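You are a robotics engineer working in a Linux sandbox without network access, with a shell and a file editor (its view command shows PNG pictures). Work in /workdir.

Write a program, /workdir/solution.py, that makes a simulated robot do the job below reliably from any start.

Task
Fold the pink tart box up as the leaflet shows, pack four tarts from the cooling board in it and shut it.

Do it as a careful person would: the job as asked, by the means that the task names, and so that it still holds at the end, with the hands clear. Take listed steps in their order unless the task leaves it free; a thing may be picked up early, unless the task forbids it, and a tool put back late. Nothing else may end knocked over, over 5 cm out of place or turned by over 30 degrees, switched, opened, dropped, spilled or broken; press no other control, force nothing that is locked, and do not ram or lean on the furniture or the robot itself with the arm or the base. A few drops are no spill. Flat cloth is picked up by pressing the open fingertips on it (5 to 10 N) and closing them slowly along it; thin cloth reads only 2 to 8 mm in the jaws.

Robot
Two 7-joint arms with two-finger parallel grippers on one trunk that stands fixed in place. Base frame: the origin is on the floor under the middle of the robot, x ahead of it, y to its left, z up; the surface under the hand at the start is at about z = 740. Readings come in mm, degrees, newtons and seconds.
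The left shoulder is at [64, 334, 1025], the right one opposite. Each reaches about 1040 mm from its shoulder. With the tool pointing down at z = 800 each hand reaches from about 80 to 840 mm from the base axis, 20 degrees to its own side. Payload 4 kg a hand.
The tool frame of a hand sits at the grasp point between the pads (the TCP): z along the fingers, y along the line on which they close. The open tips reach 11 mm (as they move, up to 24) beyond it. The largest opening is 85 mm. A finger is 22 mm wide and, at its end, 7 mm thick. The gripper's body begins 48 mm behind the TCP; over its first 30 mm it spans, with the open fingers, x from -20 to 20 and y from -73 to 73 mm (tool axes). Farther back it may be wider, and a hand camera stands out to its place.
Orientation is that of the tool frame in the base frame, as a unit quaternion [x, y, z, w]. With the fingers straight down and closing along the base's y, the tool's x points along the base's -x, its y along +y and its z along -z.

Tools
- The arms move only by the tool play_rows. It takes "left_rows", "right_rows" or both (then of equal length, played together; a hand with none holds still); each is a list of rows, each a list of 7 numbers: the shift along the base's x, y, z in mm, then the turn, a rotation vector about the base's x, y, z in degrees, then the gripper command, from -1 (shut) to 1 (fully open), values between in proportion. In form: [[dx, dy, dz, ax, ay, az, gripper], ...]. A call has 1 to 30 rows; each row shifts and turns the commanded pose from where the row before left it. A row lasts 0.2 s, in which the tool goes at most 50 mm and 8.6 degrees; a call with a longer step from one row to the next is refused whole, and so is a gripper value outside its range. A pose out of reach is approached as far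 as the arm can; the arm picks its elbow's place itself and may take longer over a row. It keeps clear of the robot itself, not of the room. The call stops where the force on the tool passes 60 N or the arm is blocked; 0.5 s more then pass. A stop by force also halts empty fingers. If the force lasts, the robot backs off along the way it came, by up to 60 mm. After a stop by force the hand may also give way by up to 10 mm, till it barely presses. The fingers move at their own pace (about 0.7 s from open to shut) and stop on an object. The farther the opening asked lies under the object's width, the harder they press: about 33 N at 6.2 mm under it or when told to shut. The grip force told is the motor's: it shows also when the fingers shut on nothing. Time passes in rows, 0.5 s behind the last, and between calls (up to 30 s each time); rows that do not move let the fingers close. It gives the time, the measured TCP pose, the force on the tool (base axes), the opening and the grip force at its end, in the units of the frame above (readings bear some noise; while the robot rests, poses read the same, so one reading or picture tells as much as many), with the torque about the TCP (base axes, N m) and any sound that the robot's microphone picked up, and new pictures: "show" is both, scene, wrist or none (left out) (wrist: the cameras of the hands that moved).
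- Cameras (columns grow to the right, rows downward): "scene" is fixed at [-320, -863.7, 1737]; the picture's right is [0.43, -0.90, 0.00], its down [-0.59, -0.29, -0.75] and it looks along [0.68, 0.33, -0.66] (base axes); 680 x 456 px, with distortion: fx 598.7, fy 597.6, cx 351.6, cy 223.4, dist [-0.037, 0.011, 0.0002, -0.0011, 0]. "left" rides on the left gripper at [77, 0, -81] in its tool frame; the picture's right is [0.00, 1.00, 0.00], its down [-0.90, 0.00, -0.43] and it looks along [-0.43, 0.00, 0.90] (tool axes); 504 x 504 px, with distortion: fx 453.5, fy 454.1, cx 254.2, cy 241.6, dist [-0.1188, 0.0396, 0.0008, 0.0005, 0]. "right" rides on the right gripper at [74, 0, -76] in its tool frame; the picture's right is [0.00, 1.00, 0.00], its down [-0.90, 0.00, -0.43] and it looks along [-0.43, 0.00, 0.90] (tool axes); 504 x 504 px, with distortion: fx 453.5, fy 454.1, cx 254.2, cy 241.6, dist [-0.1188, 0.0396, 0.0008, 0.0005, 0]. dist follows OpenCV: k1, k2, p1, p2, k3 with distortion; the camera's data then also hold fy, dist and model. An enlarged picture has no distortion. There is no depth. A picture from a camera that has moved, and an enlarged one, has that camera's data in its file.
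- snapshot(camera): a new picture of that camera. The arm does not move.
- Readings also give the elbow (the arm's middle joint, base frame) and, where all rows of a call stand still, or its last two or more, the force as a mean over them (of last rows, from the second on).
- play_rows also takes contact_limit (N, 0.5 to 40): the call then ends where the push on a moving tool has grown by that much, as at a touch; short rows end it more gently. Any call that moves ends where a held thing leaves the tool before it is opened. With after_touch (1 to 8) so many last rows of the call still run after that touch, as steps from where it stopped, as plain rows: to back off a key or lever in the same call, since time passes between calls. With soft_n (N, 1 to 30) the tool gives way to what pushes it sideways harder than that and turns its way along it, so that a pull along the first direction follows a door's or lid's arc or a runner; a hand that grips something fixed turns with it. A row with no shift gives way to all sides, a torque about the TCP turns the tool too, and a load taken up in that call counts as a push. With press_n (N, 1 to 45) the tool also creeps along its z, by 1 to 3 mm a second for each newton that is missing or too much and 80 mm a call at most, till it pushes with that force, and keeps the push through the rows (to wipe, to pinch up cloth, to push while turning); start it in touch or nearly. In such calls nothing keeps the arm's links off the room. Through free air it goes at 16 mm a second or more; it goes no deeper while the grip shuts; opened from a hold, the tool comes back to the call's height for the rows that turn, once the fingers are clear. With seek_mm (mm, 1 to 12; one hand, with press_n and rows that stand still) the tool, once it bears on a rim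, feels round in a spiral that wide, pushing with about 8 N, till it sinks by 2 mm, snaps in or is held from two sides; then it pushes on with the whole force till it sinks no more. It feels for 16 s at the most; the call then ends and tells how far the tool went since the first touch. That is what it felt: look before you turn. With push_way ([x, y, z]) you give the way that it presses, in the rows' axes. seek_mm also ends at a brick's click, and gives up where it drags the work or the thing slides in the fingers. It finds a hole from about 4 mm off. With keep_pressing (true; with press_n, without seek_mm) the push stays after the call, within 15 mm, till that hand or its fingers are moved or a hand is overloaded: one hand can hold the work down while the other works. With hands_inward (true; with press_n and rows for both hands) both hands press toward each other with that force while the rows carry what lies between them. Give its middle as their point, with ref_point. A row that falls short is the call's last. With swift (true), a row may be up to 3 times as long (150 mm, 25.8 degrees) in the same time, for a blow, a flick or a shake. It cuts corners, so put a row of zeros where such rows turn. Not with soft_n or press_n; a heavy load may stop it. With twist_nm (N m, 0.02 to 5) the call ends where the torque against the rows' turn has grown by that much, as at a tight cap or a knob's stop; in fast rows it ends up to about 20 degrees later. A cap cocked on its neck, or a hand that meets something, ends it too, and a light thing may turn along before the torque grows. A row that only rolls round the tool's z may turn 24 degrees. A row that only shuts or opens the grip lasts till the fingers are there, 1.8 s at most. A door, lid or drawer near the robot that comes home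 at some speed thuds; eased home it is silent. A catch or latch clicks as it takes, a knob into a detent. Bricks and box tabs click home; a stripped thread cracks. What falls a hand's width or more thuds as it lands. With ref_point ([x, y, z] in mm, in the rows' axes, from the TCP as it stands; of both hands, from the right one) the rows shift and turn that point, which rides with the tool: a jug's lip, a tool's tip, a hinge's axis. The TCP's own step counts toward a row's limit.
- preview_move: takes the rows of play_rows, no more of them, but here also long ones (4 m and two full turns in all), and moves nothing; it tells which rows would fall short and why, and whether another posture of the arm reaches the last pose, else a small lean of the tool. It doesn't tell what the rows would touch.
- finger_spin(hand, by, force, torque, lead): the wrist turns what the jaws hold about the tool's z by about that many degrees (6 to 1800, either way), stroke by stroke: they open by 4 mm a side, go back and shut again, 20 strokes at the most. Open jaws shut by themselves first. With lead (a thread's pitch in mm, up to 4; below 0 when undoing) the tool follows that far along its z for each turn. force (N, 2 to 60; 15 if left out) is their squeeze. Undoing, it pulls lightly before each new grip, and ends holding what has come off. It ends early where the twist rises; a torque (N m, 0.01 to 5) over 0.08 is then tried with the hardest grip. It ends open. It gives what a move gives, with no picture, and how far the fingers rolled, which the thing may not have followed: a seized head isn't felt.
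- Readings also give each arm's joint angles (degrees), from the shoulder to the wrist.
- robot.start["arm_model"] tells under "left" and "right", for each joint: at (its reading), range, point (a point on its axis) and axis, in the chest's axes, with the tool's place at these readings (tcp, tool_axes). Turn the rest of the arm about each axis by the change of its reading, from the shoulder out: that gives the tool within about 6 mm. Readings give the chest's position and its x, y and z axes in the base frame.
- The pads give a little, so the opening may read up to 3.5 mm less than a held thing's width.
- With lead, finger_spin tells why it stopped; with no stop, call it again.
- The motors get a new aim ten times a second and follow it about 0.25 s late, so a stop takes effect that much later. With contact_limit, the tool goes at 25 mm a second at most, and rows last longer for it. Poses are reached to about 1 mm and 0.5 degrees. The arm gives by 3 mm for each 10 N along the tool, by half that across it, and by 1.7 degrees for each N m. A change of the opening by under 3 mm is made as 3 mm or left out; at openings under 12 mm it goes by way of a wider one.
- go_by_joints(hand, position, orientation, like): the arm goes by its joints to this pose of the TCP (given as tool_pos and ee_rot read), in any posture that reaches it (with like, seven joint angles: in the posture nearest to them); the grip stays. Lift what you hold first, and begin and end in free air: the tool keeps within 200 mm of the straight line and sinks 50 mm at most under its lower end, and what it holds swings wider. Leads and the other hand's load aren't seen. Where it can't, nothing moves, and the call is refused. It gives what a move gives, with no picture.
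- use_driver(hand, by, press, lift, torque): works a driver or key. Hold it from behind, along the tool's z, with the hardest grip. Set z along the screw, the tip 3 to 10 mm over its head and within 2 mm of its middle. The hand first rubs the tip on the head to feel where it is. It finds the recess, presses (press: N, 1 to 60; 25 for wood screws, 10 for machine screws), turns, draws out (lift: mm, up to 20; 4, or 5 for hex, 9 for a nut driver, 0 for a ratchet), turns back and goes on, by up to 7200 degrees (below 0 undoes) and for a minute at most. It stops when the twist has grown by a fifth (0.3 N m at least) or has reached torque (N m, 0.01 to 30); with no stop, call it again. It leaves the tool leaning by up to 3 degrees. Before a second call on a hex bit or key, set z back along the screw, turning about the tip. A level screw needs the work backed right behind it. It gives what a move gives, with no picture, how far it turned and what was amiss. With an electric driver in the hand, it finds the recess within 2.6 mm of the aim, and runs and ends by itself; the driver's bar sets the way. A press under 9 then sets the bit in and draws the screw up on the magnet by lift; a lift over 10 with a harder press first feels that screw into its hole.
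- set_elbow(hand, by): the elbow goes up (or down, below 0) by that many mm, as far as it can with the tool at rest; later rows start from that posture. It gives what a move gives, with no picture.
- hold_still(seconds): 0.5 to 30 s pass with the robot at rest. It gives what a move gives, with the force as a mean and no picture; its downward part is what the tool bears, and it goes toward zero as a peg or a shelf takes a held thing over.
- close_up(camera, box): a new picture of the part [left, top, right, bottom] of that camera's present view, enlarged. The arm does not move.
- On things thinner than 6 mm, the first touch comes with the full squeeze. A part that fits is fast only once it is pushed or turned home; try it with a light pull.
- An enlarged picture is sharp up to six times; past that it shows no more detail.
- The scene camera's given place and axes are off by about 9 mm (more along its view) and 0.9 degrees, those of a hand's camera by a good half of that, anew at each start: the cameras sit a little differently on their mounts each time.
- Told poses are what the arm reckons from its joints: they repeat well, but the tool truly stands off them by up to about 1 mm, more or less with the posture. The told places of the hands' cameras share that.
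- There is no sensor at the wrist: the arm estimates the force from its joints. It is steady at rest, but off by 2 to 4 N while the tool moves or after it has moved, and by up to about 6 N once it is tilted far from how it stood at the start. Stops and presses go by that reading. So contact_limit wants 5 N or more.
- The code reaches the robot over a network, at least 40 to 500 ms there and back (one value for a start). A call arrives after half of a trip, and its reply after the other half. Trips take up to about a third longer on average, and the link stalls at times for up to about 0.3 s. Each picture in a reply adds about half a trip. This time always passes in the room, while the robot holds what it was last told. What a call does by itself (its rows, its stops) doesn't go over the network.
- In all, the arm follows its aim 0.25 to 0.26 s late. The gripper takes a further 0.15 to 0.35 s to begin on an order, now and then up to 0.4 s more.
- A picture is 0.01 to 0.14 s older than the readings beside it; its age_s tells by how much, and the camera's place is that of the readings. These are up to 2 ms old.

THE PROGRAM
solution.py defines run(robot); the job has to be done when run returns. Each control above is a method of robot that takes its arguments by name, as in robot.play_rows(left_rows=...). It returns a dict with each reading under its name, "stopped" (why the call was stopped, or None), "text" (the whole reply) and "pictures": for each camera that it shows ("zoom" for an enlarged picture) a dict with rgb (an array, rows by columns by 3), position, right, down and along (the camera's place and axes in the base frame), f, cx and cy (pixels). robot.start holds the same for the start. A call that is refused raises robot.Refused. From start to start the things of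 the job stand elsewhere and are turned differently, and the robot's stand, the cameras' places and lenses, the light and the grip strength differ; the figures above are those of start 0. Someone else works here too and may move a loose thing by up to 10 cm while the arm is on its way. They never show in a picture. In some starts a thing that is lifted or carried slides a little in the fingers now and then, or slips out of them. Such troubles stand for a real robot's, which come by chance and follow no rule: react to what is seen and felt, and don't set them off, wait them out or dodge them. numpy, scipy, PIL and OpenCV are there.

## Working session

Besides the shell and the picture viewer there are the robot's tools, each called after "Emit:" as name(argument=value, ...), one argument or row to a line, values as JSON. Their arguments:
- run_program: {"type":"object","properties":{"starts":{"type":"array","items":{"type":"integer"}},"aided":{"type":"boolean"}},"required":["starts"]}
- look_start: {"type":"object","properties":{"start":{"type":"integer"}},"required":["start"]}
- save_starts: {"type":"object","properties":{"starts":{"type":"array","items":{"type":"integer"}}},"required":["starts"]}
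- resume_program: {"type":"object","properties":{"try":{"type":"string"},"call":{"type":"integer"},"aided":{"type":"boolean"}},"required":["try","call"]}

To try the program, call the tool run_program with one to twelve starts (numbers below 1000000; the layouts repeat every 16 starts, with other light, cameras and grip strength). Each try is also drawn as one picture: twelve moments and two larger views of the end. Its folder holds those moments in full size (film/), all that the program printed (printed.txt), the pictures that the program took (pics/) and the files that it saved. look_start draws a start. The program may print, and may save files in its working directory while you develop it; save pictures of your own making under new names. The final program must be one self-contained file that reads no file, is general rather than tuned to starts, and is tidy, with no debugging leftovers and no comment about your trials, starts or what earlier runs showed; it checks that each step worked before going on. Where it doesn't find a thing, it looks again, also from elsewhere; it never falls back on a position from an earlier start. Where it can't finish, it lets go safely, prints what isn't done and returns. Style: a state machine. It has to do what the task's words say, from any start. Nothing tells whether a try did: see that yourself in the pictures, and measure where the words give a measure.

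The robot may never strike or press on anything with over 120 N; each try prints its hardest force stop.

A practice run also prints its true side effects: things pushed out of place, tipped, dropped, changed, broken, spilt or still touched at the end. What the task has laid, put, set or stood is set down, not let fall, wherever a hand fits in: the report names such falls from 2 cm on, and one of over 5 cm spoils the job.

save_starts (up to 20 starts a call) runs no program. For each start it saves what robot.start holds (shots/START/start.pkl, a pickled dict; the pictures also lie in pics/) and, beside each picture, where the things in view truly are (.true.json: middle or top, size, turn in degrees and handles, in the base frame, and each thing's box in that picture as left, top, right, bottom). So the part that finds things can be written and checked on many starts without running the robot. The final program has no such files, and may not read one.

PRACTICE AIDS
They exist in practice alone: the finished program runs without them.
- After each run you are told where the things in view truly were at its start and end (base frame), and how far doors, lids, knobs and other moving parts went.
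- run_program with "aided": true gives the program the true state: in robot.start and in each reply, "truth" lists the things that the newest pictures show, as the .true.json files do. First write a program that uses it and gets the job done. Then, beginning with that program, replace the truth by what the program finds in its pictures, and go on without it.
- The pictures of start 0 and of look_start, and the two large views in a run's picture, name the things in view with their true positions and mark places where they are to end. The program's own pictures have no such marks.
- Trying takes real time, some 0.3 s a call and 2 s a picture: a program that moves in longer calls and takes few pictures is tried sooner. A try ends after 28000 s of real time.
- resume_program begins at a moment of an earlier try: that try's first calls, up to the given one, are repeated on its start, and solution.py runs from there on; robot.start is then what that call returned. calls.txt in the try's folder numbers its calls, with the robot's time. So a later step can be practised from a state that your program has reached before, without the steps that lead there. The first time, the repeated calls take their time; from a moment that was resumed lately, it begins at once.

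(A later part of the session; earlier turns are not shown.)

Emit:
run_program(
  starts=[64,66,67,68,70,71,73,75,76,77,78,79],
  aided=true,
)

```text
start 64: the program ran to its end; ended at 1015 s after 564 calls; force stops 0; side effects: none; picture: runs/084_start64/film.png
truly, at the start (base frame, mm): pink tart box middle [563.0, -427.0, 741.0], turned 131.0 degrees; tart middle [901.0, -257.0, 759.0], turned 77.0 degrees; pink tart box inside top [562.0, -428.0, 743.0], turned 131.0 degrees; tart middle [795.0, -129.0, 759.0], turned 151.0 degrees; tart middle [848.0, -193.0, 759.0], turned 114.0 degrees; tart middle [955.0, -320.0, 759.0], turned 40.0 degrees; pink tart box right back ear middle [421.0, -420.0, 741.0], turned to 0.0 degrees (shut 90.0, open 0.0); pink tart box right lid wing middle [351.0, -494.0, 741.0], turned to 0.0 degrees (shut 90.0, open 0.0); pink tart box back wall middle [485.0, -494.0, 741.0], turned to -0.0 degrees (shut 90.0, open 0.0); pink tart box lid middle [411.0, -559.0, 741.0], turned to 0.0 degrees (shut 90.0, open 0.0); pink tart box right side middle [499.0, -353.0, 741.0], turned to 0.0 degrees (shut 90.0, open 0.0); pink tart box lid flap middle [341.0, -620.0, 741.0], turned to 0.0 degrees (shut 90.0, open 0.0); pink tart box left lid wing middle [467.0, -627.0, 741.0], turned to 0.0 degrees (shut 90.0, open 0.0); juice strainer middle [711.0, 117.0, 753.0], turned -45.0 degrees; pink tart box left back ear middle [550.0, -568.0, 741.0], turned to 0.0 degrees (shut 90.0, open 0.0); juice cup middle [647.0, 180.0, 758.0], turned -45.0 degrees
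truly, at the end (base frame, mm): pink tart box middle [540.0, -372.0, 741.0], turned 134.0 degrees; pink tart box inside top [538.0, -373.0, 743.0], turned 134.0 degrees; pink tart box right side middle [486.0, -317.0, 763.0], turned to 90.3 degrees (shut 90.0, open 0.0); pink tart box right lid wing middle [487.0, -324.0, 768.0], turned to 94.1 degrees (shut 90.0, open 0.0); pink tart box wall top middle [596.0, -317.0, 785.0], turned to 82.5 degrees (shut 90.0, open 0.0); pink tart box right back ear middle [447.0, -389.0, 763.0], turned to 89.4 degrees (shut 90.0, open 0.0); pink tart box lid flap middle [590.0, -323.0, 767.0], turned to 86.3 degrees (shut 90.0, open 0.0); pink tart box inner wall middle [593.0, -320.0, 764.0], turned to 96.5 degrees (shut 90.0, open 0.0); pink tart box front wall middle [598.0, -315.0, 763.0], turned to 89.4 degrees (shut 90.0, open 0.0); pink tart box lid middle [534.0, -377.0, 784.0], turned to 93.1 degrees (shut 90.0, open 0.0); pink tart box back wall middle [480.0, -429.0, 763.0], turned to 87.1 degrees (shut 90.0, open 0.0); crate end middle [322.0, -767.0, 810.0], turned -135.0 degrees; pink tart box left lid wing middle [585.0, -425.0, 768.0], turned to 95.3 degrees (shut 90.0, open 0.0); pink tart box left side middle [593.0, -427.0, 763.0], turned to 90.4 degrees (shut 90.0, open 0.0); crate end middle [296.0, -793.0, 810.0], turned -135.0 degrees; cross divider middle [269.0, -820.0, 781.0], turned -135.0 degrees
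truly, parts that move: pink tart box right back ear turns from 90 (shut) to 0 (open) degrees: 0 at the start, -61.9 to 172 on the way, 89.4 at the end; pink tart box right lid wing turns from 90 (shut) to 0 (open) degrees: 0 at the start, 0 to 160 on the way, 94.1 at the end; pink tart box back wall turns from 90 (shut) to 0 (open) degrees: -0 at the start, -0.1 to 90.6 on the way, 87.1 at the end; pink tart box lid turns from 90 (shut) to 0 (open) degrees: 0 at the start, -2.4 to 93.1 on the way, 93.1 at the end; pink tart box right side turns from 90 (shut) to 0 (open) degrees: 0 at the start, 0 to 155.5 on the way, 90.3 at the end; pink tart box lid flap turns from 90 (shut) to 0 (open) degrees: 0 at the start, 0 to 105.4 on the way, 86.3 at the end; pink tart box left lid wing turns from 90 (shut) to 0 (open) degrees: 0 at the start, 0 to 162.8 on the way, 95.3 at the end; pink tart box left back ear turns from 90 (shut) to 0 (open) degrees: 0 at the start, -67.8 to 156.8 on the way, 89.4 at the end
c142 fold_back_ears: the box has turned under the holding fingers
end c564 t1015 real 835s err[-1.8, -2.8, 0.4] 0.0 FW86/89 BW91/87 LID89/93 LBE92/89 RBE-55/89 | FW89 WT82 IW96 BW87 LID93 FL86 LS90 LBE89 LFE90 LW95 RS90 RBE89 RFE90 RW94

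start 66: the program ran to its end; ended at 1057 s after 561 calls; force stops 0; side effects: none; picture: runs/084_start66/film.png
truly, at the start (base frame, mm): pink tart box middle [645.0, 78.0, 741.0], turned -175.0 degrees; tart middle [762.0, 303.0, 759.0], turned 126.0 degrees; pink tart box inside top [646.0, 76.0, 743.0], turned -175.0 degrees; tart middle [679.0, 304.0, 759.0], turned 163.0 degrees; tart middle [596.0, 306.0, 759.0], turned -160.0 degrees; tart middle [845.0, 301.0, 759.0], turned 89.0 degrees; pink tart box right back ear middle [557.0, -33.0, 741.0], turned to 0.0 degrees (shut 90.0, open 0.0); pink tart box right side middle [548.0, 69.0, 741.0], turned to 0.0 degrees (shut 90.0, open 0.0); pink tart box inner wall middle [632.0, 230.0, 741.0], turned to 0.0 degrees (shut 90.0, open 0.0); cooling board middle [720.0, 303.0, 745.0], turned 89.0 degrees; spindle cap middle [450.0, 590.0, 748.0], turned 0.0 degrees; pink tart box wall top middle [634.0, 205.0, 741.0], turned to 0.0 degrees (shut 90.0, open 0.0); pink tart box right lid wing middle [576.0, -133.0, 741.0], turned to 0.0 degrees (shut 90.0, open 0.0); pink tart box right front ear middle [538.0, 174.0, 741.0], turned to -0.0 degrees (shut 90.0, open 0.0); pink tart box front wall middle [636.0, 181.0, 741.0], turned to -0.0 degrees (shut 90.0, open 0.0); juice strainer middle [370.0, 585.0, 753.0], turned 0.0 degrees
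truly, at the end (base frame, mm): pink tart box middle [594.0, 32.0, 741.0], turned -180.0 degrees; pink tart box inside top [594.0, 30.0, 743.0], turned -180.0 degrees; pink tart box right side middle [517.0, 31.0, 763.0], turned to 90.2 degrees (shut 90.0, open 0.0); pink tart box right lid wing middle [523.0, 27.0, 768.0], turned to 93.7 degrees (shut 90.0, open 0.0); pink tart box wall top middle [593.0, 110.0, 785.0], turned to 81.4 degrees (shut 90.0, open 0.0); pink tart box lid flap middle [593.0, 102.0, 766.0], turned to 86.2 degrees (shut 90.0, open 0.0); pink tart box right back ear middle [542.0, -47.0, 763.0], turned to 89.4 degrees (shut 90.0, open 0.0); pink tart box inner wall middle [593.0, 106.0, 764.0], turned to 97.5 degrees (shut 90.0, open 0.0); pink tart box front wall middle [593.0, 113.0, 763.0], turned to 89.4 degrees (shut 90.0, open 0.0); pink tart box lid middle [594.0, 25.0, 784.0], turned to 93.3 degrees (shut 90.0, open 0.0); crate end middle [720.0, -314.0, 810.0], turned -90.0 degrees; pink tart box back wall middle [594.0, -51.0, 763.0], turned to 87.1 degrees (shut 90.0, open 0.0); crate end middle [720.0, -352.0, 810.0], turned -90.0 degrees; pink tart box left back ear middle [647.0, -47.0, 763.0], turned to 89.3 degrees (shut 90.0, open 0.0); cross divider middle [720.0, -390.0, 781.0], turned -90.0 degrees; pink tart box left lid wing middle [664.0, 28.0, 768.0], turned to 95.6 degrees (shut 90.0, open 0.0)
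truly, parts that move: pink tart box right back ear turns from 90 (shut) to 0 (open) degrees: 0 at the start, -65.2 to 154.4 on the way, 89.4 at the end; pink tart box right side turns from 90 (shut) to 0 (open) degrees: 0 at the start, 0 to 156.4 on the way, 90.2 at the end; pink tart box inner wall turns from 90 (shut) to 0 (open) degrees: 0 at the start, 0 to 109.2 on the way, 97.5 at the end; pink tart box wall top turns from 90 (shut) to 0 (open) degrees: 0 at the start, 0 to 98.2 on the way, 81.4 at the end; pink tart box right lid wing turns from 90 (shut) to 0 (open) degrees: 0 at the start, 0 to 158.4 on the way, 93.7 at the end; pink tart box right front ear turns from 90 (shut) to 0 (open) degrees: -0 at the start, -65.2 to 145.2 on the way, 89.6 at the end; pink tart box front wall turns from 90 (shut) to 0 (open) degrees: -0 at the start, -0 to 90.8 on the way, 89.4 at the end; pink tart box back wall turns from 90 (shut) to 0 (open) degrees: -0 at the start, -0 to 90.6 on the way, 87.1 at the end
end c561 t1057 real 809s err[-0.4, -2.4, 0.7] -0.3 FW86/89 LID96/93 LBE93/89 | FW89 WT81 IW98 BW87 LID93 FL86 LS89 LBE89 LFE90 LW96 RS90 RBE89 RFE90 RW94

start 67: the program ran to its end; ended at 940 s after 543 calls; force stops 0; side effects: none; picture: runs/084_start67/film.png
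truly, at the start (base frame, mm): pink tart box middle [595.0, -510.0, 741.0], turned 122.0 degrees; tart middle [779.0, -236.0, 759.0], turned -121.0 degrees; pink tart box inside top [594.0, -511.0, 743.0], turned 122.0 degrees; tart middle [748.0, -159.0, 759.0], turned -158.0 degrees; tart middle [843.0, -389.0, 759.0], turned -47.0 degrees; tart middle [811.0, -312.0, 759.0], turned -84.0 degrees; pink tart box back wall middle [507.0, -565.0, 741.0], turned to -0.0 degrees (shut 90.0, open 0.0); pink tart box right back ear middle [456.0, -481.0, 741.0], turned to 0.0 degrees (shut 90.0, open 0.0); pink tart box left back ear middle [560.0, -648.0, 741.0], turned to 0.0 degrees (shut 90.0, open 0.0); pink tart box lid middle [424.0, -617.0, 741.0], turned to 0.0 degrees (shut 90.0, open 0.0); pink tart box right side middle [543.0, -427.0, 741.0], turned to 0.0 degrees (shut 90.0, open 0.0); pink tart box right lid wing middle [375.0, -543.0, 741.0], turned to 0.0 degrees (shut 90.0, open 0.0); pink tart box left side middle [647.0, -594.0, 741.0], turned to 0.0 degrees (shut 90.0, open 0.0); pink tart box left lid wing middle [468.0, -693.0, 741.0], turned to 0.0 degrees (shut 90.0, open 0.0); pink tart box front wall middle [683.0, -456.0, 741.0], turned to -0.0 degrees (shut 90.0, open 0.0); pink tart box lid flap middle [345.0, -666.0, 741.0], turned to 0.0 degrees (shut 90.0, open 0.0)
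truly, at the end (base frame, mm): pink tart box middle [532.0, -302.0, 741.0], turned 135.0 degrees; pink tart box inside top [531.0, -303.0, 743.0], turned 135.0 degrees; pink tart box right side middle [478.0, -248.0, 763.0], turned to 90.3 degrees (shut 90.0, open 0.0); pink tart box right lid wing middle [479.0, -255.0, 768.0], turned to 93.6 degrees (shut 90.0, open 0.0); pink tart box wall top middle [588.0, -246.0, 785.0], turned to 81.8 degrees (shut 90.0, open 0.0); pink tart box lid flap middle [582.0, -252.0, 766.0], turned to 86.2 degrees (shut 90.0, open 0.0); pink tart box inner wall middle [585.0, -249.0, 764.0], turned to 97.2 degrees (shut 90.0, open 0.0); pink tart box front wall middle [590.0, -244.0, 763.0], turned to 89.4 degrees (shut 90.0, open 0.0); pink tart box lid middle [527.0, -307.0, 784.0], turned to 93.3 degrees (shut 90.0, open 0.0); pink tart box back wall middle [474.0, -361.0, 763.0], turned to 87.1 degrees (shut 90.0, open 0.0); pink tart box left back ear middle [514.0, -394.0, 763.0], turned to 89.4 degrees (shut 90.0, open 0.0); pink tart box left lid wing middle [579.0, -355.0, 768.0], turned to 95.5 degrees (shut 90.0, open 0.0); pink tart box left side middle [587.0, -356.0, 763.0], turned to 90.4 degrees (shut 90.0, open 0.0); crate end middle [287.0, -731.0, 810.0], turned -135.0 degrees; crate end middle [260.0, -758.0, 810.0], turned -135.0 degrees; cross divider middle [233.0, -785.0, 781.0], turned -135.0 degrees
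truly, parts that move: pink tart box back wall turns from 90 (shut) to 0 (open) degrees: -0 at the start, -0 to 90.6 on the way, 87.1 at the end; pink tart box right back ear turns from 90 (shut) to 0 (open) degrees: 0 at the start, -64.2 to 157.6 on the way, 89.4 at the end; pink tart box left back ear turns from 90 (shut) to 0 (open) degrees: 0 at the start, -67.2 to 159.4 on the way, 89.4 at the end; pink tart box lid turns from 90 (shut) to 0 (open) degrees: 0 at the start, -2.4 to 93.3 on the way, 93.3 at the end; pink tart box right side turns from 90 (shut) to 0 (open) degrees: 0 at the start, 0 to 156.3 on the way, 90.3 at the end; pink tart box right lid wing turns from 90 (shut) to 0 (open) degrees: 0 at the start, 0 to 160.9 on the way, 93.6 at the end; pink tart box left side turns from 90 (shut) to 0 (open) degrees: 0 at the start, -0.1 to 157.1 on the way, 90.4 at the end; pink tart box left lid wing turns from 90 (shut) to 0 (open) degrees: 0 at the start, 0 to 163.3 on the way, 95.5 at the end
end c543 t940 real 774s err[0.1, 0.2, 1.1] -0.3 LBE93/89 LW98/96 | FW89 WT82 IW97 BW87 LID93 FL86 LS90 LBE89 LFE90 LW96 RS90 RBE89 RFE90 RW94

start 68: the program ran to its end; ended at 945 s after 550 calls; force stops 0; side effects: none; picture: runs/084_start68/film.png
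truly, at the start (base frame, mm): pink tart box middle [597.0, -400.0, 741.0], turned 146.0 degrees; tart middle [779.0, -252.0, 759.0], turned -81.0 degrees; pink tart box inside top [596.0, -401.0, 743.0], turned 146.0 degrees; tart middle [815.0, -327.0, 759.0], turned -44.0 degrees; tart middle [743.0, -177.0, 759.0], turned -118.0 degrees; tart middle [707.0, -102.0, 759.0], turned -155.0 degrees; pink tart box right back ear middle [459.0, -430.0, 741.0], turned to 0.0 degrees (shut 90.0, open 0.0); pink tart box back wall middle [539.0, -485.0, 741.0], turned to -0.0 degrees (shut 90.0, open 0.0); pink tart box right side middle [516.0, -345.0, 741.0], turned to 0.0 degrees (shut 90.0, open 0.0); pink tart box right lid wing middle [409.0, -519.0, 741.0], turned to 0.0 degrees (shut 90.0, open 0.0); pink tart box lid middle [484.0, -566.0, 741.0], turned to 0.0 degrees (shut 90.0, open 0.0); pink tart box left back ear middle [621.0, -540.0, 741.0], turned to 0.0 degrees (shut 90.0, open 0.0); pink tart box right front ear middle [576.0, -258.0, 741.0], turned to -0.0 degrees (shut 90.0, open 0.0); pink tart box left lid wing middle [556.0, -618.0, 741.0], turned to 0.0 degrees (shut 90.0, open 0.0); pink tart box lid flap middle [431.0, -643.0, 741.0], turned to 0.0 degrees (shut 90.0, open 0.0); pink tart box left side middle [679.0, -455.0, 741.0], turned to 0.0 degrees (shut 90.0, open 0.0)
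truly, at the end (base frame, mm): pink tart box middle [541.0, -300.0, 741.0], turned 136.0 degrees; pink tart box inside top [539.0, -301.0, 743.0], turned 136.0 degrees; pink tart box right side middle [486.0, -246.0, 763.0], turned to 89.8 degrees (shut 90.0, open 0.0); pink tart box right lid wing middle [487.0, -253.0, 768.0], turned to 93.1 degrees (shut 90.0, open 0.0); pink tart box wall top middle [595.0, -243.0, 785.0], turned to 83.8 degrees (shut 90.0, open 0.0); pink tart box lid flap middle [590.0, -249.0, 766.0], turned to 86.2 degrees (shut 90.0, open 0.0); pink tart box right back ear middle [448.0, -319.0, 763.0], turned to 89.3 degrees (shut 90.0, open 0.0); pink tart box inner wall middle [593.0, -246.0, 764.0], turned to 95.2 degrees (shut 90.0, open 0.0); pink tart box front wall middle [598.0, -241.0, 763.0], turned to 89.3 degrees (shut 90.0, open 0.0); pink tart box lid middle [536.0, -305.0, 784.0], turned to 93.3 degrees (shut 90.0, open 0.0); pink tart box back wall middle [483.0, -359.0, 763.0], turned to 87.1 degrees (shut 90.0, open 0.0); pink tart box left back ear middle [523.0, -392.0, 763.0], turned to 89.4 degrees (shut 90.0, open 0.0); pink tart box left lid wing middle [588.0, -352.0, 768.0], turned to 95.4 degrees (shut 90.0, open 0.0); pink tart box left side middle [595.0, -353.0, 763.0], turned to 90.2 degrees (shut 90.0, open 0.0); crate end middle [287.0, -731.0, 810.0], turned -135.0 degrees; crate end middle [260.0, -758.0, 810.0], turned -135.0 degrees
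truly, parts that move: pink tart box right back ear turns from 90 (shut) to 0 (open) degrees: 0 at the start, -61.1 to 157.9 on the way, 89.3 at the end; pink tart box back wall turns from 90 (shut) to 0 (open) degrees: -0 at the start, -0 to 90.6 on the way, 87.1 at the end; pink tart box right side turns from 90 (shut) to 0 (open) degrees: 0 at the start, 0 to 155.1 on the way, 89.8 at the end; pink tart box right lid wing turns from 90 (shut) to 0 (open) degrees: 0 at the start, 0 to 158.6 on the way, 93.1 at the end; pink tart box lid turns from 90 (shut) to 0 (open) degrees: 0 at the start, -2.5 to 93.3 on the way, 93.3 at the end; pink tart box left back ear turns from 90 (shut) to 0 (open) degrees: 0 at the start, -66 to 156.6 on the way, 89.4 at the end; pink tart box right front ear turns from 90 (shut) to 0 (open) degrees: -0 at the start, -61.2 to 143.3 on the way, 89.5 at the end; pink tart box left lid wing turns from 90 (shut) to 0 (open) degrees: 0 at the start, 0 to 163.8 on the way, 95.4 at the end
end c550 t945 real 815s err[-0.9, -3.1, 0.8] 0.4 FW87/89 WT80/84 BW90/87 LID90/93 | FW89 WT84 IW95 BW87 LID93 FL86 LS90 LBE89 LFE90 LW95 RS90 RBE89 RFE90 RW93

start 70: the program ran to its end; ended at 1065 s after 521 calls; force stops 0; side effects: none; picture: runs/084_start70/film.png
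truly, at the start (base frame, mm): pink tart box middle [612.0, -343.0, 741.0], turned 134.0 degrees; tart middle [917.0, -282.0, 759.0], turned -81.0 degrees; pink tart box inside top [610.0, -344.0, 743.0], turned 134.0 degrees; tart middle [882.0, -207.0, 759.0], turned -118.0 degrees; tart middle [953.0, -357.0, 759.0], turned -44.0 degrees; tart middle [846.0, -132.0, 759.0], turned -155.0 degrees; pink tart box right lid wing middle [403.0, -421.0, 741.0], turned to 0.0 degrees (shut 90.0, open 0.0); pink tart box lid middle [467.0, -483.0, 741.0], turned to 0.0 degrees (shut 90.0, open 0.0); pink tart box lid flap middle [399.0, -547.0, 741.0], turned to 0.0 degrees (shut 90.0, open 0.0); pink tart box back wall middle [537.0, -415.0, 741.0], turned to -0.0 degrees (shut 90.0, open 0.0); pink tart box right back ear middle [470.0, -344.0, 741.0], turned to 0.0 degrees (shut 90.0, open 0.0); pink tart box left lid wing middle [526.0, -548.0, 741.0], turned to 0.0 degrees (shut 90.0, open 0.0); crate end middle [393.0, -696.0, 810.0], turned -135.0 degrees; pink tart box left back ear middle [606.0, -484.0, 741.0], turned to 0.0 degrees (shut 90.0, open 0.0); pink tart box right side middle [543.0, -272.0, 741.0], turned to 0.0 degrees (shut 90.0, open 0.0); crate end middle [366.0, -723.0, 810.0], turned -135.0 degrees
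truly, at the end (base frame, mm): pink tart box middle [594.0, -318.0, 741.0], turned 134.0 degrees; pink tart box inside top [593.0, -319.0, 743.0], turned 134.0 degrees; pink tart box right side middle [541.0, -263.0, 763.0], turned to 89.7 degrees (shut 90.0, open 0.0); pink tart box right lid wing middle [542.0, -270.0, 768.0], turned to 95.3 degrees (shut 90.0, open 0.0); pink tart box wall top middle [650.0, -264.0, 785.0], turned to 83.0 degrees (shut 90.0, open 0.0); pink tart box right back ear middle [501.0, -335.0, 763.0], turned to 89.3 degrees (shut 90.0, open 0.0); pink tart box lid flap middle [644.0, -269.0, 766.0], turned to 86.2 degrees (shut 90.0, open 0.0); pink tart box inner wall middle [648.0, -266.0, 764.0], turned to 95.9 degrees (shut 90.0, open 0.0); pink tart box lid middle [589.0, -323.0, 784.0], turned to 93.3 degrees (shut 90.0, open 0.0); pink tart box front wall middle [653.0, -261.0, 763.0], turned to 89.4 degrees (shut 90.0, open 0.0); pink tart box back wall middle [534.0, -376.0, 763.0], turned to 87.1 degrees (shut 90.0, open 0.0); pink tart box left back ear middle [574.0, -410.0, 763.0], turned to 89.3 degrees (shut 90.0, open 0.0); crate end middle [393.0, -696.0, 810.0], turned -135.0 degrees; crate end middle [366.0, -723.0, 810.0], turned -135.0 degrees; pink tart box left lid wing middle [639.0, -372.0, 768.0], turned to 96.2 degrees (shut 90.0, open 0.0); pink tart box left side middle [647.0, -373.0, 763.0], turned to 89.8 degrees (shut 90.0, open 0.0)
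truly, parts that move: pink tart box right lid wing turns from 90 (shut) to 0 (open) degrees: 0 at the start, 0 to 161.4 on the way, 95.3 at the end; pink tart box lid turns from 90 (shut) to 0 (open) degrees: 0 at the start, -2.5 to 93.3 on the way, 93.3 at the end; pink tart box lid flap turns from 90 (shut) to 0 (open) degrees: 0 at the start, 0 to 105.9 on the way, 86.2 at the end; pink tart box back wall turns from 90 (shut) to 0 (open) degrees: -0 at the start, -0 to 90.6 on the way, 87.1 at the end; pink tart box right back ear turns from 90 (shut) to 0 (open) degrees: 0 at the start, -56.5 to 157.3 on the way, 89.3 at the end; pink tart box left lid wing turns from 90 (shut) to 0 (open) degrees: 0 at the start, 0 to 163.8 on the way, 96.2 at the end; pink tart box left back ear turns from 90 (shut) to 0 (open) degrees: 0 at the start, -66.1 to 157 on the way, 89.3 at the end; pink tart box right side turns from 90 (shut) to 0 (open) degrees: 0 at the start, 0 to 154 on the way, 89.7 at the end
end c521 t1064 real 822s err[-0.4, -0.9, 0.4] 0.1 WT80/83 LID91/93 LBE92/89 | FW89 WT83 IW96 BW87 LID93 FL86 LS90 LBE89 LFE90 LW96 RS90 RBE89 RFE90 RW95

start 71: the program ran to its end; ended at 290 s after 161 calls; force stops 1, the hardest at 60 N; side effects: tart board was pushed out of place; picture: runs/084_start71/film.png
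truly, at the start (base frame, mm): pink tart box middle [636.0, -464.0, 741.0], turned 134.0 degrees; tart middle [897.0, -195.0, 759.0], turned 99.0 degrees; pink tart box inside top [635.0, -465.0, 743.0], turned 134.0 degrees; tart middle [733.0, -220.0, 759.0], turned 173.0 degrees; tart middle [815.0, -207.0, 759.0], turned 136.0 degrees; tart middle [651.0, -232.0, 759.0], turned -150.0 degrees; pink tart box right back ear middle [494.0, -465.0, 741.0], turned to 0.0 degrees (shut 90.0, open 0.0); pink tart box back wall middle [561.0, -536.0, 741.0], turned to -0.0 degrees (shut 90.0, open 0.0); pink tart box right lid wing middle [427.0, -542.0, 741.0], turned to 0.0 degrees (shut 90.0, open 0.0); pink tart box lid middle [491.0, -604.0, 741.0], turned to 0.0 degrees (shut 90.0, open 0.0); pink tart box right side middle [568.0, -393.0, 741.0], turned to 0.0 degrees (shut 90.0, open 0.0); pink tart box left back ear middle [630.0, -606.0, 741.0], turned to 0.0 degrees (shut 90.0, open 0.0); pink tart box left lid wing middle [550.0, -669.0, 741.0], turned to 0.0 degrees (shut 90.0, open 0.0); pink tart box lid flap middle [423.0, -668.0, 741.0], turned to 0.0 degrees (shut 90.0, open 0.0); pink tart box left side middle [704.0, -535.0, 741.0], turned to 0.0 degrees (shut 90.0, open 0.0); pink tart box right front ear middle [644.0, -321.0, 741.0], turned to -0.0 degrees (shut 90.0, open 0.0)
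truly, at the end (base frame, mm): pink tart box middle [621.0, -316.0, 741.0], turned 94.0 degrees; tart middle [695.0, -143.0, 759.0], turned -167.0 degrees; pink tart box inside top [619.0, -316.0, 743.0], turned 94.0 degrees; tart middle [764.0, -153.0, 759.0], turned 162.0 degrees; tart middle [846.0, -156.0, 759.0], turned 125.0 degrees; tart middle [936.0, -162.0, 759.0], turned 88.0 degrees; pink tart box right front ear middle [719.0, -210.0, 742.0], turned to 0.1 degrees (shut 90.0, open 0.0); pink tart box right side middle [614.0, -218.0, 742.0], turned to 0.1 degrees (shut 90.0, open 0.0); cooling board middle [807.0, -153.0, 745.0], turned 88.0 degrees; pink tart box right back ear middle [512.0, -226.0, 742.0], turned to 0.5 degrees (shut 90.0, open 0.0); pink tart box front wall middle [724.0, -308.0, 742.0], turned to 0.0 degrees (shut 90.0, open 0.0); pink tart box wall top middle [749.0, -306.0, 742.0], turned to -0.0 degrees (shut 90.0, open 0.0); pink tart box inner wall middle [773.0, -304.0, 742.0], turned to -0.0 degrees (shut 90.0, open 0.0); pink tart box lid middle [420.0, -330.0, 742.0], turned to -0.1 degrees (shut 90.0, open 0.0); pink tart box lid flap middle [327.0, -337.0, 741.0], turned to -0.0 degrees (shut 90.0, open 0.0); pink tart box left lid wing middle [424.0, -419.0, 742.0], turned to 0.0 degrees (shut 90.0, open 0.0)
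truly, parts that move: pink tart box right back ear turns from 90 (shut) to 0 (open) degrees: 0 at the start, 0 to 0.5 on the way, 0.5 at the end; pink tart box back wall turns from 90 (shut) to 0 (open) degrees: -0 at the start, -0 to 0.2 on the way, 0.1 at the end; pink tart box right lid wing turns from 90 (shut) to 0 (open) degrees: 0 at the start, 0 to 0 on the way, -0 at the end; pink tart box lid turns from 90 (shut) to 0 (open) degrees: 0 at the start, -0.1 to 0 on the way, -0.1 at the end; pink tart box right side turns from 90 (shut) to 0 (open) degrees: 0 at the start, 0 to 0.1 on the way, 0.1 at the end; pink tart box left back ear turns from 90 (shut) to 0 (open) degrees: 0 at the start, 0 to 0.1 on the way, 0.1 at the end; pink tart box left lid wing turns from 90 (shut) to 0 (open) degrees: 0 at the start, 0 to 0 on the way, 0 at the end; pink tart box lid flap turns from 90 (shut) to 0 (open) degrees: 0 at the start, 0 to 0 on the way, -0 at the end
c96 fold_right_side: the finger could not get under the right side
c116 fold_right_side: the finger could not get under the right side
c136 fold_right_side: the finger could not get under the right side
c155 fold_right_side: the left arm stopped: stopped in row 2 (left hand): the force on the tool passed its limit at 60 N (the readings are from after the stop); the commanded pose is now the measured one
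Not done: folding up the sides, folding in the ears, latching the front wall, raising the back wall, folding the lid's wings and flap, packing four tarts, shutting the lid
end c161 t290 real 261s err[-0.6, -0.0, 1.0] -0.3 RBE8/0 |

start 73: the program ran to its end; ended at 1011 s after 536 calls; force stops 0; side effects: none; picture: runs/084_start73/film.png
truly, at the start (base frame, mm): pink tart box middle [602.0, -534.0, 741.0], turned 83.0 degrees; tart middle [844.0, -305.0, 759.0], turned -88.0 degrees; pink tart box inside top [601.0, -534.0, 743.0], turned 83.0 degrees; tart middle [792.0, -147.0, 759.0], turned -162.0 degrees; tart middle [818.0, -226.0, 759.0], turned -125.0 degrees; tart middle [870.0, -383.0, 759.0], turned -51.0 degrees; pink tart box left back ear middle [488.0, -619.0, 741.0], turned to 0.0 degrees (shut 90.0, open 0.0); pink tart box back wall middle [500.0, -521.0, 741.0], turned to -0.0 degrees (shut 90.0, open 0.0); pink tart box left lid wing middle [389.0, -597.0, 741.0], turned to 0.0 degrees (shut 90.0, open 0.0); pink tart box left side middle [590.0, -632.0, 741.0], turned to 0.0 degrees (shut 90.0, open 0.0); pink tart box lid middle [403.0, -509.0, 741.0], turned to 0.0 degrees (shut 90.0, open 0.0); crate end middle [322.0, -767.0, 810.0], turned -135.0 degrees; pink tart box right back ear middle [513.0, -424.0, 741.0], turned to 0.0 degrees (shut 90.0, open 0.0); pink tart box right lid wing middle [411.0, -421.0, 741.0], turned to 0.0 degrees (shut 90.0, open 0.0); pink tart box lid flap middle [310.0, -498.0, 741.0], turned to 0.0 degrees (shut 90.0, open 0.0); pink tart box right side middle [615.0, -437.0, 741.0], turned to 0.0 degrees (shut 90.0, open 0.0)
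truly, at the end (base frame, mm): pink tart box inside top [559.0, -348.0, 743.0], turned 136.0 degrees; pink tart box right side middle [506.0, -293.0, 763.0], turned to 90.2 degrees (shut 90.0, open 0.0); pink tart box right lid wing middle [507.0, -300.0, 767.0], turned to 94.1 degrees (shut 90.0, open 0.0); pink tart box wall top middle [615.0, -290.0, 785.0], turned to 84.4 degrees (shut 90.0, open 0.0); pink tart box lid flap middle [609.0, -296.0, 766.0], turned to 86.0 degrees (shut 90.0, open 0.0); pink tart box inner wall middle [613.0, -293.0, 764.0], turned to 94.6 degrees (shut 90.0, open 0.0); pink tart box front wall middle [617.0, -288.0, 763.0], turned to 89.3 degrees (shut 90.0, open 0.0); pink tart box right back ear middle [469.0, -366.0, 763.0], turned to 89.4 degrees (shut 90.0, open 0.0); pink tart box lid middle [556.0, -351.0, 784.0], turned to 93.5 degrees (shut 90.0, open 0.0); pink tart box back wall middle [503.0, -406.0, 763.0], turned to 87.1 degrees (shut 90.0, open 0.0); pink tart box left back ear middle [543.0, -439.0, 763.0], turned to 89.3 degrees (shut 90.0, open 0.0); pink tart box left side middle [615.0, -400.0, 763.0], turned to 90.1 degrees (shut 90.0, open 0.0); crate end middle [322.0, -767.0, 810.0], turned -135.0 degrees; crate end middle [296.0, -793.0, 810.0], turned -135.0 degrees; juice strainer middle [711.0, 117.0, 753.0], turned -45.0 degrees; juice cup middle [647.0, 180.0, 758.0], turned -45.0 degrees
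truly, parts that move: pink tart box left back ear turns from 90 (shut) to 0 (open) degrees: 0 at the start, -67 to 157.7 on the way, 89.3 at the end; pink tart box back wall turns from 90 (shut) to 0 (open) degrees: -0 at the start, -0.1 to 90.6 on the way, 87.1 at the end; pink tart box left lid wing turns from 90 (shut) to 0 (open) degrees: 0 at the start, 0 to 162.2 on the way, 95.7 at the end; pink tart box left side turns from 90 (shut) to 0 (open) degrees: 0 at the start, -0.1 to 157.2 on the way, 90.1 at the end; pink tart box lid turns from 90 (shut) to 0 (open) degrees: 0 at the start, -2.4 to 93.5 on the way, 93.5 at the end; pink tart box right back ear turns from 90 (shut) to 0 (open) degrees: 0 at the start, -58.6 to 154.9 on the way, 89.4 at the end; pink tart box right lid wing turns from 90 (shut) to 0 (open) degrees: 0 at the start, -0.3 to 159.9 on the way, 94.1 at the end; pink tart box lid flap turns from 90 (shut) to 0 (open) degrees: 0 at the start, 0 to 106.6 on the way, 86 at the end
end c536 t1011 real 803s err[-0.7, -1.5, 0.7] 0.1  | FW89 WT84 IW95 BW87 LID94 FL86 LS90 LBE89 LFE90 LW96 RS90 RBE89 RFE90 RW94

start 75: the program ran to its end; ended at 1143 s after 533 calls; force stops 0; side effects: none; picture: runs/084_start75/film.png
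truly, at the start (base frame, mm): pink tart box middle [570.0, -336.0, 741.0], turned 132.0 degrees; tart middle [784.0, -108.0, 759.0], turned -164.0 degrees; pink tart box inside top [569.0, -337.0, 743.0], turned 132.0 degrees; tart middle [806.0, -188.0, 759.0], turned -127.0 degrees; tart middle [828.0, -268.0, 759.0], turned -90.0 degrees; tart middle [851.0, -348.0, 759.0], turned -53.0 degrees; pink tart box back wall middle [493.0, -405.0, 741.0], turned to -0.0 degrees (shut 90.0, open 0.0); pink tart box right back ear middle [429.0, -332.0, 741.0], turned to 0.0 degrees (shut 90.0, open 0.0); pink tart box left back ear middle [559.0, -478.0, 741.0], turned to 0.0 degrees (shut 90.0, open 0.0); pink tart box lid middle [420.0, -470.0, 741.0], turned to 0.0 degrees (shut 90.0, open 0.0); pink tart box right side middle [505.0, -263.0, 741.0], turned to 0.0 degrees (shut 90.0, open 0.0); pink tart box right lid wing middle [359.0, -406.0, 741.0], turned to 0.0 degrees (shut 90.0, open 0.0); pink tart box left side middle [636.0, -410.0, 741.0], turned to 0.0 degrees (shut 90.0, open 0.0); pink tart box left lid wing middle [477.0, -538.0, 741.0], turned to 0.0 degrees (shut 90.0, open 0.0); pink tart box front wall middle [648.0, -268.0, 741.0], turned to -0.0 degrees (shut 90.0, open 0.0); pink tart box lid flap middle [350.0, -533.0, 741.0], turned to 0.0 degrees (shut 90.0, open 0.0)
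truly, at the end (base frame, mm): pink tart box middle [536.0, -300.0, 741.0], turned 134.0 degrees; pink tart box inside top [535.0, -301.0, 743.0], turned 134.0 degrees; pink tart box right side middle [483.0, -245.0, 763.0], turned to 89.7 degrees (shut 90.0, open 0.0); pink tart box right lid wing middle [484.0, -252.0, 768.0], turned to 94.6 degrees (shut 90.0, open 0.0); pink tart box wall top middle [592.0, -245.0, 785.0], turned to 83.6 degrees (shut 90.0, open 0.0); pink tart box right back ear middle [443.0, -317.0, 763.0], turned to 89.3 degrees (shut 90.0, open 0.0); pink tart box lid flap middle [586.0, -251.0, 766.0], turned to 86.2 degrees (shut 90.0, open 0.0); pink tart box inner wall middle [590.0, -248.0, 764.0], turned to 95.4 degrees (shut 90.0, open 0.0); pink tart box front wall middle [595.0, -243.0, 763.0], turned to 89.3 degrees (shut 90.0, open 0.0); pink tart box lid middle [531.0, -305.0, 784.0], turned to 93.3 degrees (shut 90.0, open 0.0); pink tart box back wall middle [476.0, -357.0, 763.0], turned to 87.1 degrees (shut 90.0, open 0.0); pink tart box left back ear middle [516.0, -392.0, 763.0], turned to 89.3 degrees (shut 90.0, open 0.0); pink tart box left lid wing middle [582.0, -353.0, 768.0], turned to 96.2 degrees (shut 90.0, open 0.0); pink tart box left side middle [589.0, -355.0, 763.0], turned to 89.8 degrees (shut 90.0, open 0.0); crate end middle [287.0, -731.0, 810.0], turned -135.0 degrees; crate end middle [260.0, -758.0, 810.0], turned -135.0 degrees
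truly, parts that move: pink tart box back wall turns from 90 (shut) to 0 (open) degrees: -0 at the start, -0.1 to 90.6 on the way, 87.1 at the end; pink tart box right back ear turns from 90 (shut) to 0 (open) degrees: 0 at the start, -64 to 157.3 on the way, 89.3 at the end; pink tart box left back ear turns from 90 (shut) to 0 (open) degrees: 0 at the start, -67.9 to 157.4 on the way, 89.3 at the end; pink tart box lid turns from 90 (shut) to 0 (open) degrees: 0 at the start, -2.5 to 93.3 on the way, 93.3 at the end; pink tart box right side turns from 90 (shut) to 0 (open) degrees: 0 at the start, 0 to 156.2 on the way, 89.7 at the end; pink tart box right lid wing turns from 90 (shut) to 0 (open) degrees: 0 at the start, 0 to 160.2 on the way, 94.6 at the end; pink tart box left side turns from 90 (shut) to 0 (open) degrees: 0 at the start, -0.1 to 157.4 on the way, 89.8 at the end; pink tart box left lid wing turns from 90 (shut) to 0 (open) degrees: 0 at the start, 0 to 163.9 on the way, 96.2 at the end
end c533 t1143 real 834s err[-0.0, -1.5, 0.4] -0.1 WT80/84 LBE92/89 | FW89 WT84 IW95 BW87 LID93 FL86 LS90 LBE89 LFE90 LW96 RS90 RBE89 RFE90 RW95

start 76: the program ran to its end; ended at 936 s after 542 calls; force stops 0; side effects: none; picture: runs/084_start76/film.png
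truly, at the start (base frame, mm): pink tart box middle [617.0, -430.0, 741.0], turned 94.0 degrees; tart middle [976.0, -312.0, 759.0], turned 48.0 degrees; pink tart box inside top [615.0, -430.0, 743.0], turned 94.0 degrees; tart middle [791.0, -145.0, 759.0], turned 159.0 degrees; tart middle [852.0, -201.0, 759.0], turned 122.0 degrees; tart middle [914.0, -257.0, 759.0], turned 85.0 degrees; pink tart box back wall middle [514.0, -437.0, 741.0], turned to -0.0 degrees (shut 90.0, open 0.0); pink tart box lid middle [416.0, -444.0, 741.0], turned to 0.0 degrees (shut 90.0, open 0.0); pink tart box left back ear middle [522.0, -535.0, 741.0], turned to 0.0 degrees (shut 90.0, open 0.0); pink tart box left lid wing middle [420.0, -533.0, 741.0], turned to 0.0 degrees (shut 90.0, open 0.0); pink tart box right lid wing middle [407.0, -356.0, 741.0], turned to 0.0 degrees (shut 90.0, open 0.0); pink tart box right back ear middle [508.0, -340.0, 741.0], turned to 0.0 degrees (shut 90.0, open 0.0); pink tart box lid flap middle [323.0, -451.0, 741.0], turned to 0.0 degrees (shut 90.0, open 0.0); pink tart box left side middle [624.0, -528.0, 741.0], turned to 0.0 degrees (shut 90.0, open 0.0); crate end middle [393.0, -696.0, 810.0], turned -135.0 degrees; pink tart box right side middle [610.0, -332.0, 741.0], turned to 0.0 degrees (shut 90.0, open 0.0)
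truly, at the end (base frame, mm): pink tart box inside top [585.0, -323.0, 743.0], turned 135.0 degrees; pink tart box right side middle [532.0, -268.0, 763.0], turned to 90.3 degrees (shut 90.0, open 0.0); pink tart box right lid wing middle [533.0, -275.0, 768.0], turned to 93.8 degrees (shut 90.0, open 0.0); pink tart box wall top middle [641.0, -266.0, 785.0], turned to 80.7 degrees (shut 90.0, open 0.0); pink tart box lid flap middle [635.0, -271.0, 767.0], turned to 86.3 degrees (shut 90.0, open 0.0); pink tart box inner wall middle [639.0, -268.0, 764.0], turned to 98.2 degrees (shut 90.0, open 0.0); pink tart box front wall middle [643.0, -263.0, 763.0], turned to 89.4 degrees (shut 90.0, open 0.0); pink tart box lid middle [581.0, -327.0, 784.0], turned to 93.2 degrees (shut 90.0, open 0.0); pink tart box back wall middle [528.0, -380.0, 763.0], turned to 87.1 degrees (shut 90.0, open 0.0); pink tart box left back ear middle [568.0, -414.0, 763.0], turned to 89.4 degrees (shut 90.0, open 0.0); crate end middle [393.0, -696.0, 810.0], turned -135.0 degrees; crate end middle [366.0, -723.0, 810.0], turned -135.0 degrees; pink tart box left side middle [641.0, -375.0, 763.0], turned to 90.2 degrees (shut 90.0, open 0.0); cross divider middle [339.0, -750.0, 781.0], turned -135.0 degrees; short board stand middle [339.0, -750.0, 752.0], turned -135.0 degrees; cross divider middle [313.0, -776.0, 781.0], turned -135.0 degrees
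truly, parts that move: pink tart box back wall turns from 90 (shut) to 0 (open) degrees: -0 at the start, -0 to 90.6 on the way, 87.1 at the end; pink tart box lid turns from 90 (shut) to 0 (open) degrees: 0 at the start, -2.4 to 93.2 on the way, 93.2 at the end; pink tart box left back ear turns from 90 (shut) to 0 (open) degrees: 0 at the start, -59.8 to 157.7 on the way, 89.4 at the end; pink tart box left lid wing turns from 90 (shut) to 0 (open) degrees: 0 at the start, 0 to 163.2 on the way, 96.2 at the end; pink tart box right lid wing turns from 90 (shut) to 0 (open) degrees: 0 at the start, -0.4 to 160.3 on the way, 93.8 at the end; pink tart box right back ear turns from 90 (shut) to 0 (open) degrees: 0 at the start, -61.7 to 156.1 on the way, 89.4 at the end; pink tart box lid flap turns from 90 (shut) to 0 (open) degrees: 0 at the start, 0 to 110.2 on the way, 86.3 at the end; pink tart box left side turns from 90 (shut) to 0 (open) degrees: 0 at the start, -0.1 to 155 on the way, 90.2 at the end
c466 pick_tart: the tart is not in the fingers
end c542 t936 real 789s err[-0.2, 0.5, 0.7] -0.4 IW96/98 LBE92/89 LW99/96 | FW89 WT81 IW98 BW87 LID93 FL86 LS90 LBE89 LFE90 LW96 RS90 RBE89 RFE90 RW94

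start 77: the program ran to its end; ended at 1011 s after 541 calls; force stops 0; side effects: none; picture: runs/084_start77/film.png
truly, at the start (base frame, mm): pink tart box middle [580.0, -447.0, 741.0], turned 123.0 degrees; tart middle [775.0, -155.0, 759.0], turned 100.0 degrees; pink tart box inside top [578.0, -447.0, 743.0], turned 123.0 degrees; tart middle [848.0, -304.0, 759.0], turned 26.0 degrees; tart middle [812.0, -230.0, 759.0], turned 63.0 degrees; tart middle [739.0, -81.0, 759.0], turned 137.0 degrees; press base middle [590.0, 428.0, 832.0], turned -45.0 degrees; pink tart box right back ear middle [440.0, -421.0, 741.0], turned to 0.0 degrees (shut 90.0, open 0.0); pink tart box back wall middle [493.0, -503.0, 741.0], turned to -0.0 degrees (shut 90.0, open 0.0); pink tart box right side middle [526.0, -364.0, 741.0], turned to 0.0 degrees (shut 90.0, open 0.0); pink tart box right lid wing middle [361.0, -484.0, 741.0], turned to 0.0 degrees (shut 90.0, open 0.0); pink tart box lid middle [411.0, -556.0, 741.0], turned to 0.0 degrees (shut 90.0, open 0.0); pink tart box left back ear middle [547.0, -585.0, 741.0], turned to 0.0 degrees (shut 90.0, open 0.0); pink tart box left lid wing middle [457.0, -632.0, 741.0], turned to 0.0 degrees (shut 90.0, open 0.0); pink tart box left side middle [633.0, -529.0, 741.0], turned to 0.0 degrees (shut 90.0, open 0.0); pink tart box right front ear middle [615.0, -307.0, 741.0], turned to -0.0 degrees (shut 90.0, open 0.0)
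truly, at the end (base frame, mm): pink tart box middle [530.0, -313.0, 741.0], turned 136.0 degrees; pink tart box inside top [529.0, -314.0, 743.0], turned 136.0 degrees; pink tart box right side middle [475.0, -260.0, 763.0], turned to 89.9 degrees (shut 90.0, open 0.0); pink tart box right lid wing middle [476.0, -267.0, 768.0], turned to 93.9 degrees (shut 90.0, open 0.0); pink tart box wall top middle [584.0, -256.0, 785.0], turned to 82.1 degrees (shut 90.0, open 0.0); pink tart box lid flap middle [579.0, -262.0, 768.0], turned to 86.5 degrees (shut 90.0, open 0.0); pink tart box inner wall middle [582.0, -258.0, 764.0], turned to 96.8 degrees (shut 90.0, open 0.0); pink tart box front wall middle [587.0, -253.0, 763.0], turned to 89.4 degrees (shut 90.0, open 0.0); pink tart box right back ear middle [438.0, -334.0, 763.0], turned to 89.3 degrees (shut 90.0, open 0.0); pink tart box lid middle [525.0, -318.0, 785.0], turned to 92.9 degrees (shut 90.0, open 0.0); pink tart box back wall middle [473.0, -373.0, 763.0], turned to 87.1 degrees (shut 90.0, open 0.0); pink tart box left lid wing middle [578.0, -364.0, 768.0], turned to 96.2 degrees (shut 90.0, open 0.0); crate end middle [287.0, -731.0, 810.0], turned -135.0 degrees; pink tart box left side middle [586.0, -365.0, 763.0], turned to 89.8 degrees (shut 90.0, open 0.0); crate end middle [260.0, -758.0, 810.0], turned -135.0 degrees; juice strainer middle [675.0, 152.0, 753.0], turned -45.0 degrees
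truly, parts that move: pink tart box right back ear turns from 90 (shut) to 0 (open) degrees: 0 at the start, -61.3 to 169.4 on the way, 89.3 at the end; pink tart box back wall turns from 90 (shut) to 0 (open) degrees: -0 at the start, -0 to 90.6 on the way, 87.1 at the end; pink tart box right side turns from 90 (shut) to 0 (open) degrees: 0 at the start, 0 to 155.2 on the way, 89.9 at the end; pink tart box right lid wing turns from 90 (shut) to 0 (open) degrees: 0 at the start, 0 to 158.9 on the way, 93.9 at the end; pink tart box lid turns from 90 (shut) to 0 (open) degrees: 0 at the start, -2.4 to 92.9 on the way, 92.9 at the end; pink tart box left back ear turns from 90 (shut) to 0 (open) degrees: 0 at the start, -65.2 to 157.7 on the way, 89.3 at the end; pink tart box left lid wing turns from 90 (shut) to 0 (open) degrees: 0 at the start, 0 to 163.5 on the way, 96.2 at the end; pink tart box left side turns from 90 (shut) to 0 (open) degrees: 0 at the start, -0.1 to 156.6 on the way, 89.8 at the end
end c541 t1010 real 815s err[-0.1, -0.7, 0.6] -0.3 LBE92/89 LW99/96 RBE99/89 | FW89 WT82 IW97 BW87 LID93 FL86 LS90 LBE89 LFE90 LW96 RS90 RBE89 RFE90 RW94

start 78: the program ran to its end; ended at 1011 s after 527 calls; force stops 0; side effects: none; picture: runs/084_start78/film.png
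truly, at the start (base frame, mm): pink tart box middle [633.0, -370.0, 741.0], turned 139.0 degrees; tart middle [720.0, -148.0, 759.0], turned 171.0 degrees; pink tart box inside top [632.0, -371.0, 743.0], turned 139.0 degrees; tart middle [936.0, -274.0, 759.0], turned 60.0 degrees; tart middle [792.0, -190.0, 759.0], turned 134.0 degrees; tart middle [864.0, -232.0, 759.0], turned 97.0 degrees; pink tart box lid middle [500.0, -522.0, 741.0], turned to 0.0 degrees (shut 90.0, open 0.0); pink tart box right lid wing middle [432.0, -465.0, 741.0], turned to 0.0 degrees (shut 90.0, open 0.0); pink tart box lid flap middle [439.0, -592.0, 741.0], turned to 0.0 degrees (shut 90.0, open 0.0); pink tart box back wall middle [565.0, -448.0, 741.0], turned to -0.0 degrees (shut 90.0, open 0.0); pink tart box right back ear middle [492.0, -383.0, 741.0], turned to 0.0 degrees (shut 90.0, open 0.0); pink tart box left lid wing middle [565.0, -582.0, 741.0], turned to 0.0 degrees (shut 90.0, open 0.0); crate end middle [322.0, -696.0, 810.0], turned -135.0 degrees; pink tart box left back ear middle [639.0, -512.0, 741.0], turned to 0.0 degrees (shut 90.0, open 0.0); crate end middle [296.0, -723.0, 810.0], turned -135.0 degrees; pink tart box right side middle [559.0, -305.0, 741.0], turned to 0.0 degrees (shut 90.0, open 0.0)
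truly, at the end (base frame, mm): pink tart box middle [541.0, -303.0, 741.0], turned 135.0 degrees; pink tart box inside top [540.0, -304.0, 743.0], turned 135.0 degrees; pink tart box right side middle [488.0, -248.0, 763.0], turned to 90.2 degrees (shut 90.0, open 0.0); pink tart box right lid wing middle [488.0, -255.0, 768.0], turned to 93.9 degrees (shut 90.0, open 0.0); pink tart box wall top middle [597.0, -248.0, 785.0], turned to 82.8 degrees (shut 90.0, open 0.0); pink tart box right back ear middle [449.0, -321.0, 763.0], turned to 89.4 degrees (shut 90.0, open 0.0); pink tart box lid flap middle [591.0, -254.0, 766.0], turned to 86.2 degrees (shut 90.0, open 0.0); pink tart box inner wall middle [594.0, -250.0, 764.0], turned to 96.2 degrees (shut 90.0, open 0.0); pink tart box front wall middle [599.0, -245.0, 763.0], turned to 89.4 degrees (shut 90.0, open 0.0); pink tart box lid middle [536.0, -308.0, 784.0], turned to 93.3 degrees (shut 90.0, open 0.0); pink tart box back wall middle [482.0, -361.0, 763.0], turned to 87.1 degrees (shut 90.0, open 0.0); pink tart box left back ear middle [522.0, -395.0, 763.0], turned to 89.3 degrees (shut 90.0, open 0.0); crate end middle [322.0, -696.0, 810.0], turned -135.0 degrees; pink tart box left lid wing middle [587.0, -356.0, 768.0], turned to 95.8 degrees (shut 90.0, open 0.0); pink tart box left side middle [595.0, -357.0, 763.0], turned to 89.8 degrees (shut 90.0, open 0.0); crate end middle [296.0, -723.0, 810.0], turned -135.0 degrees
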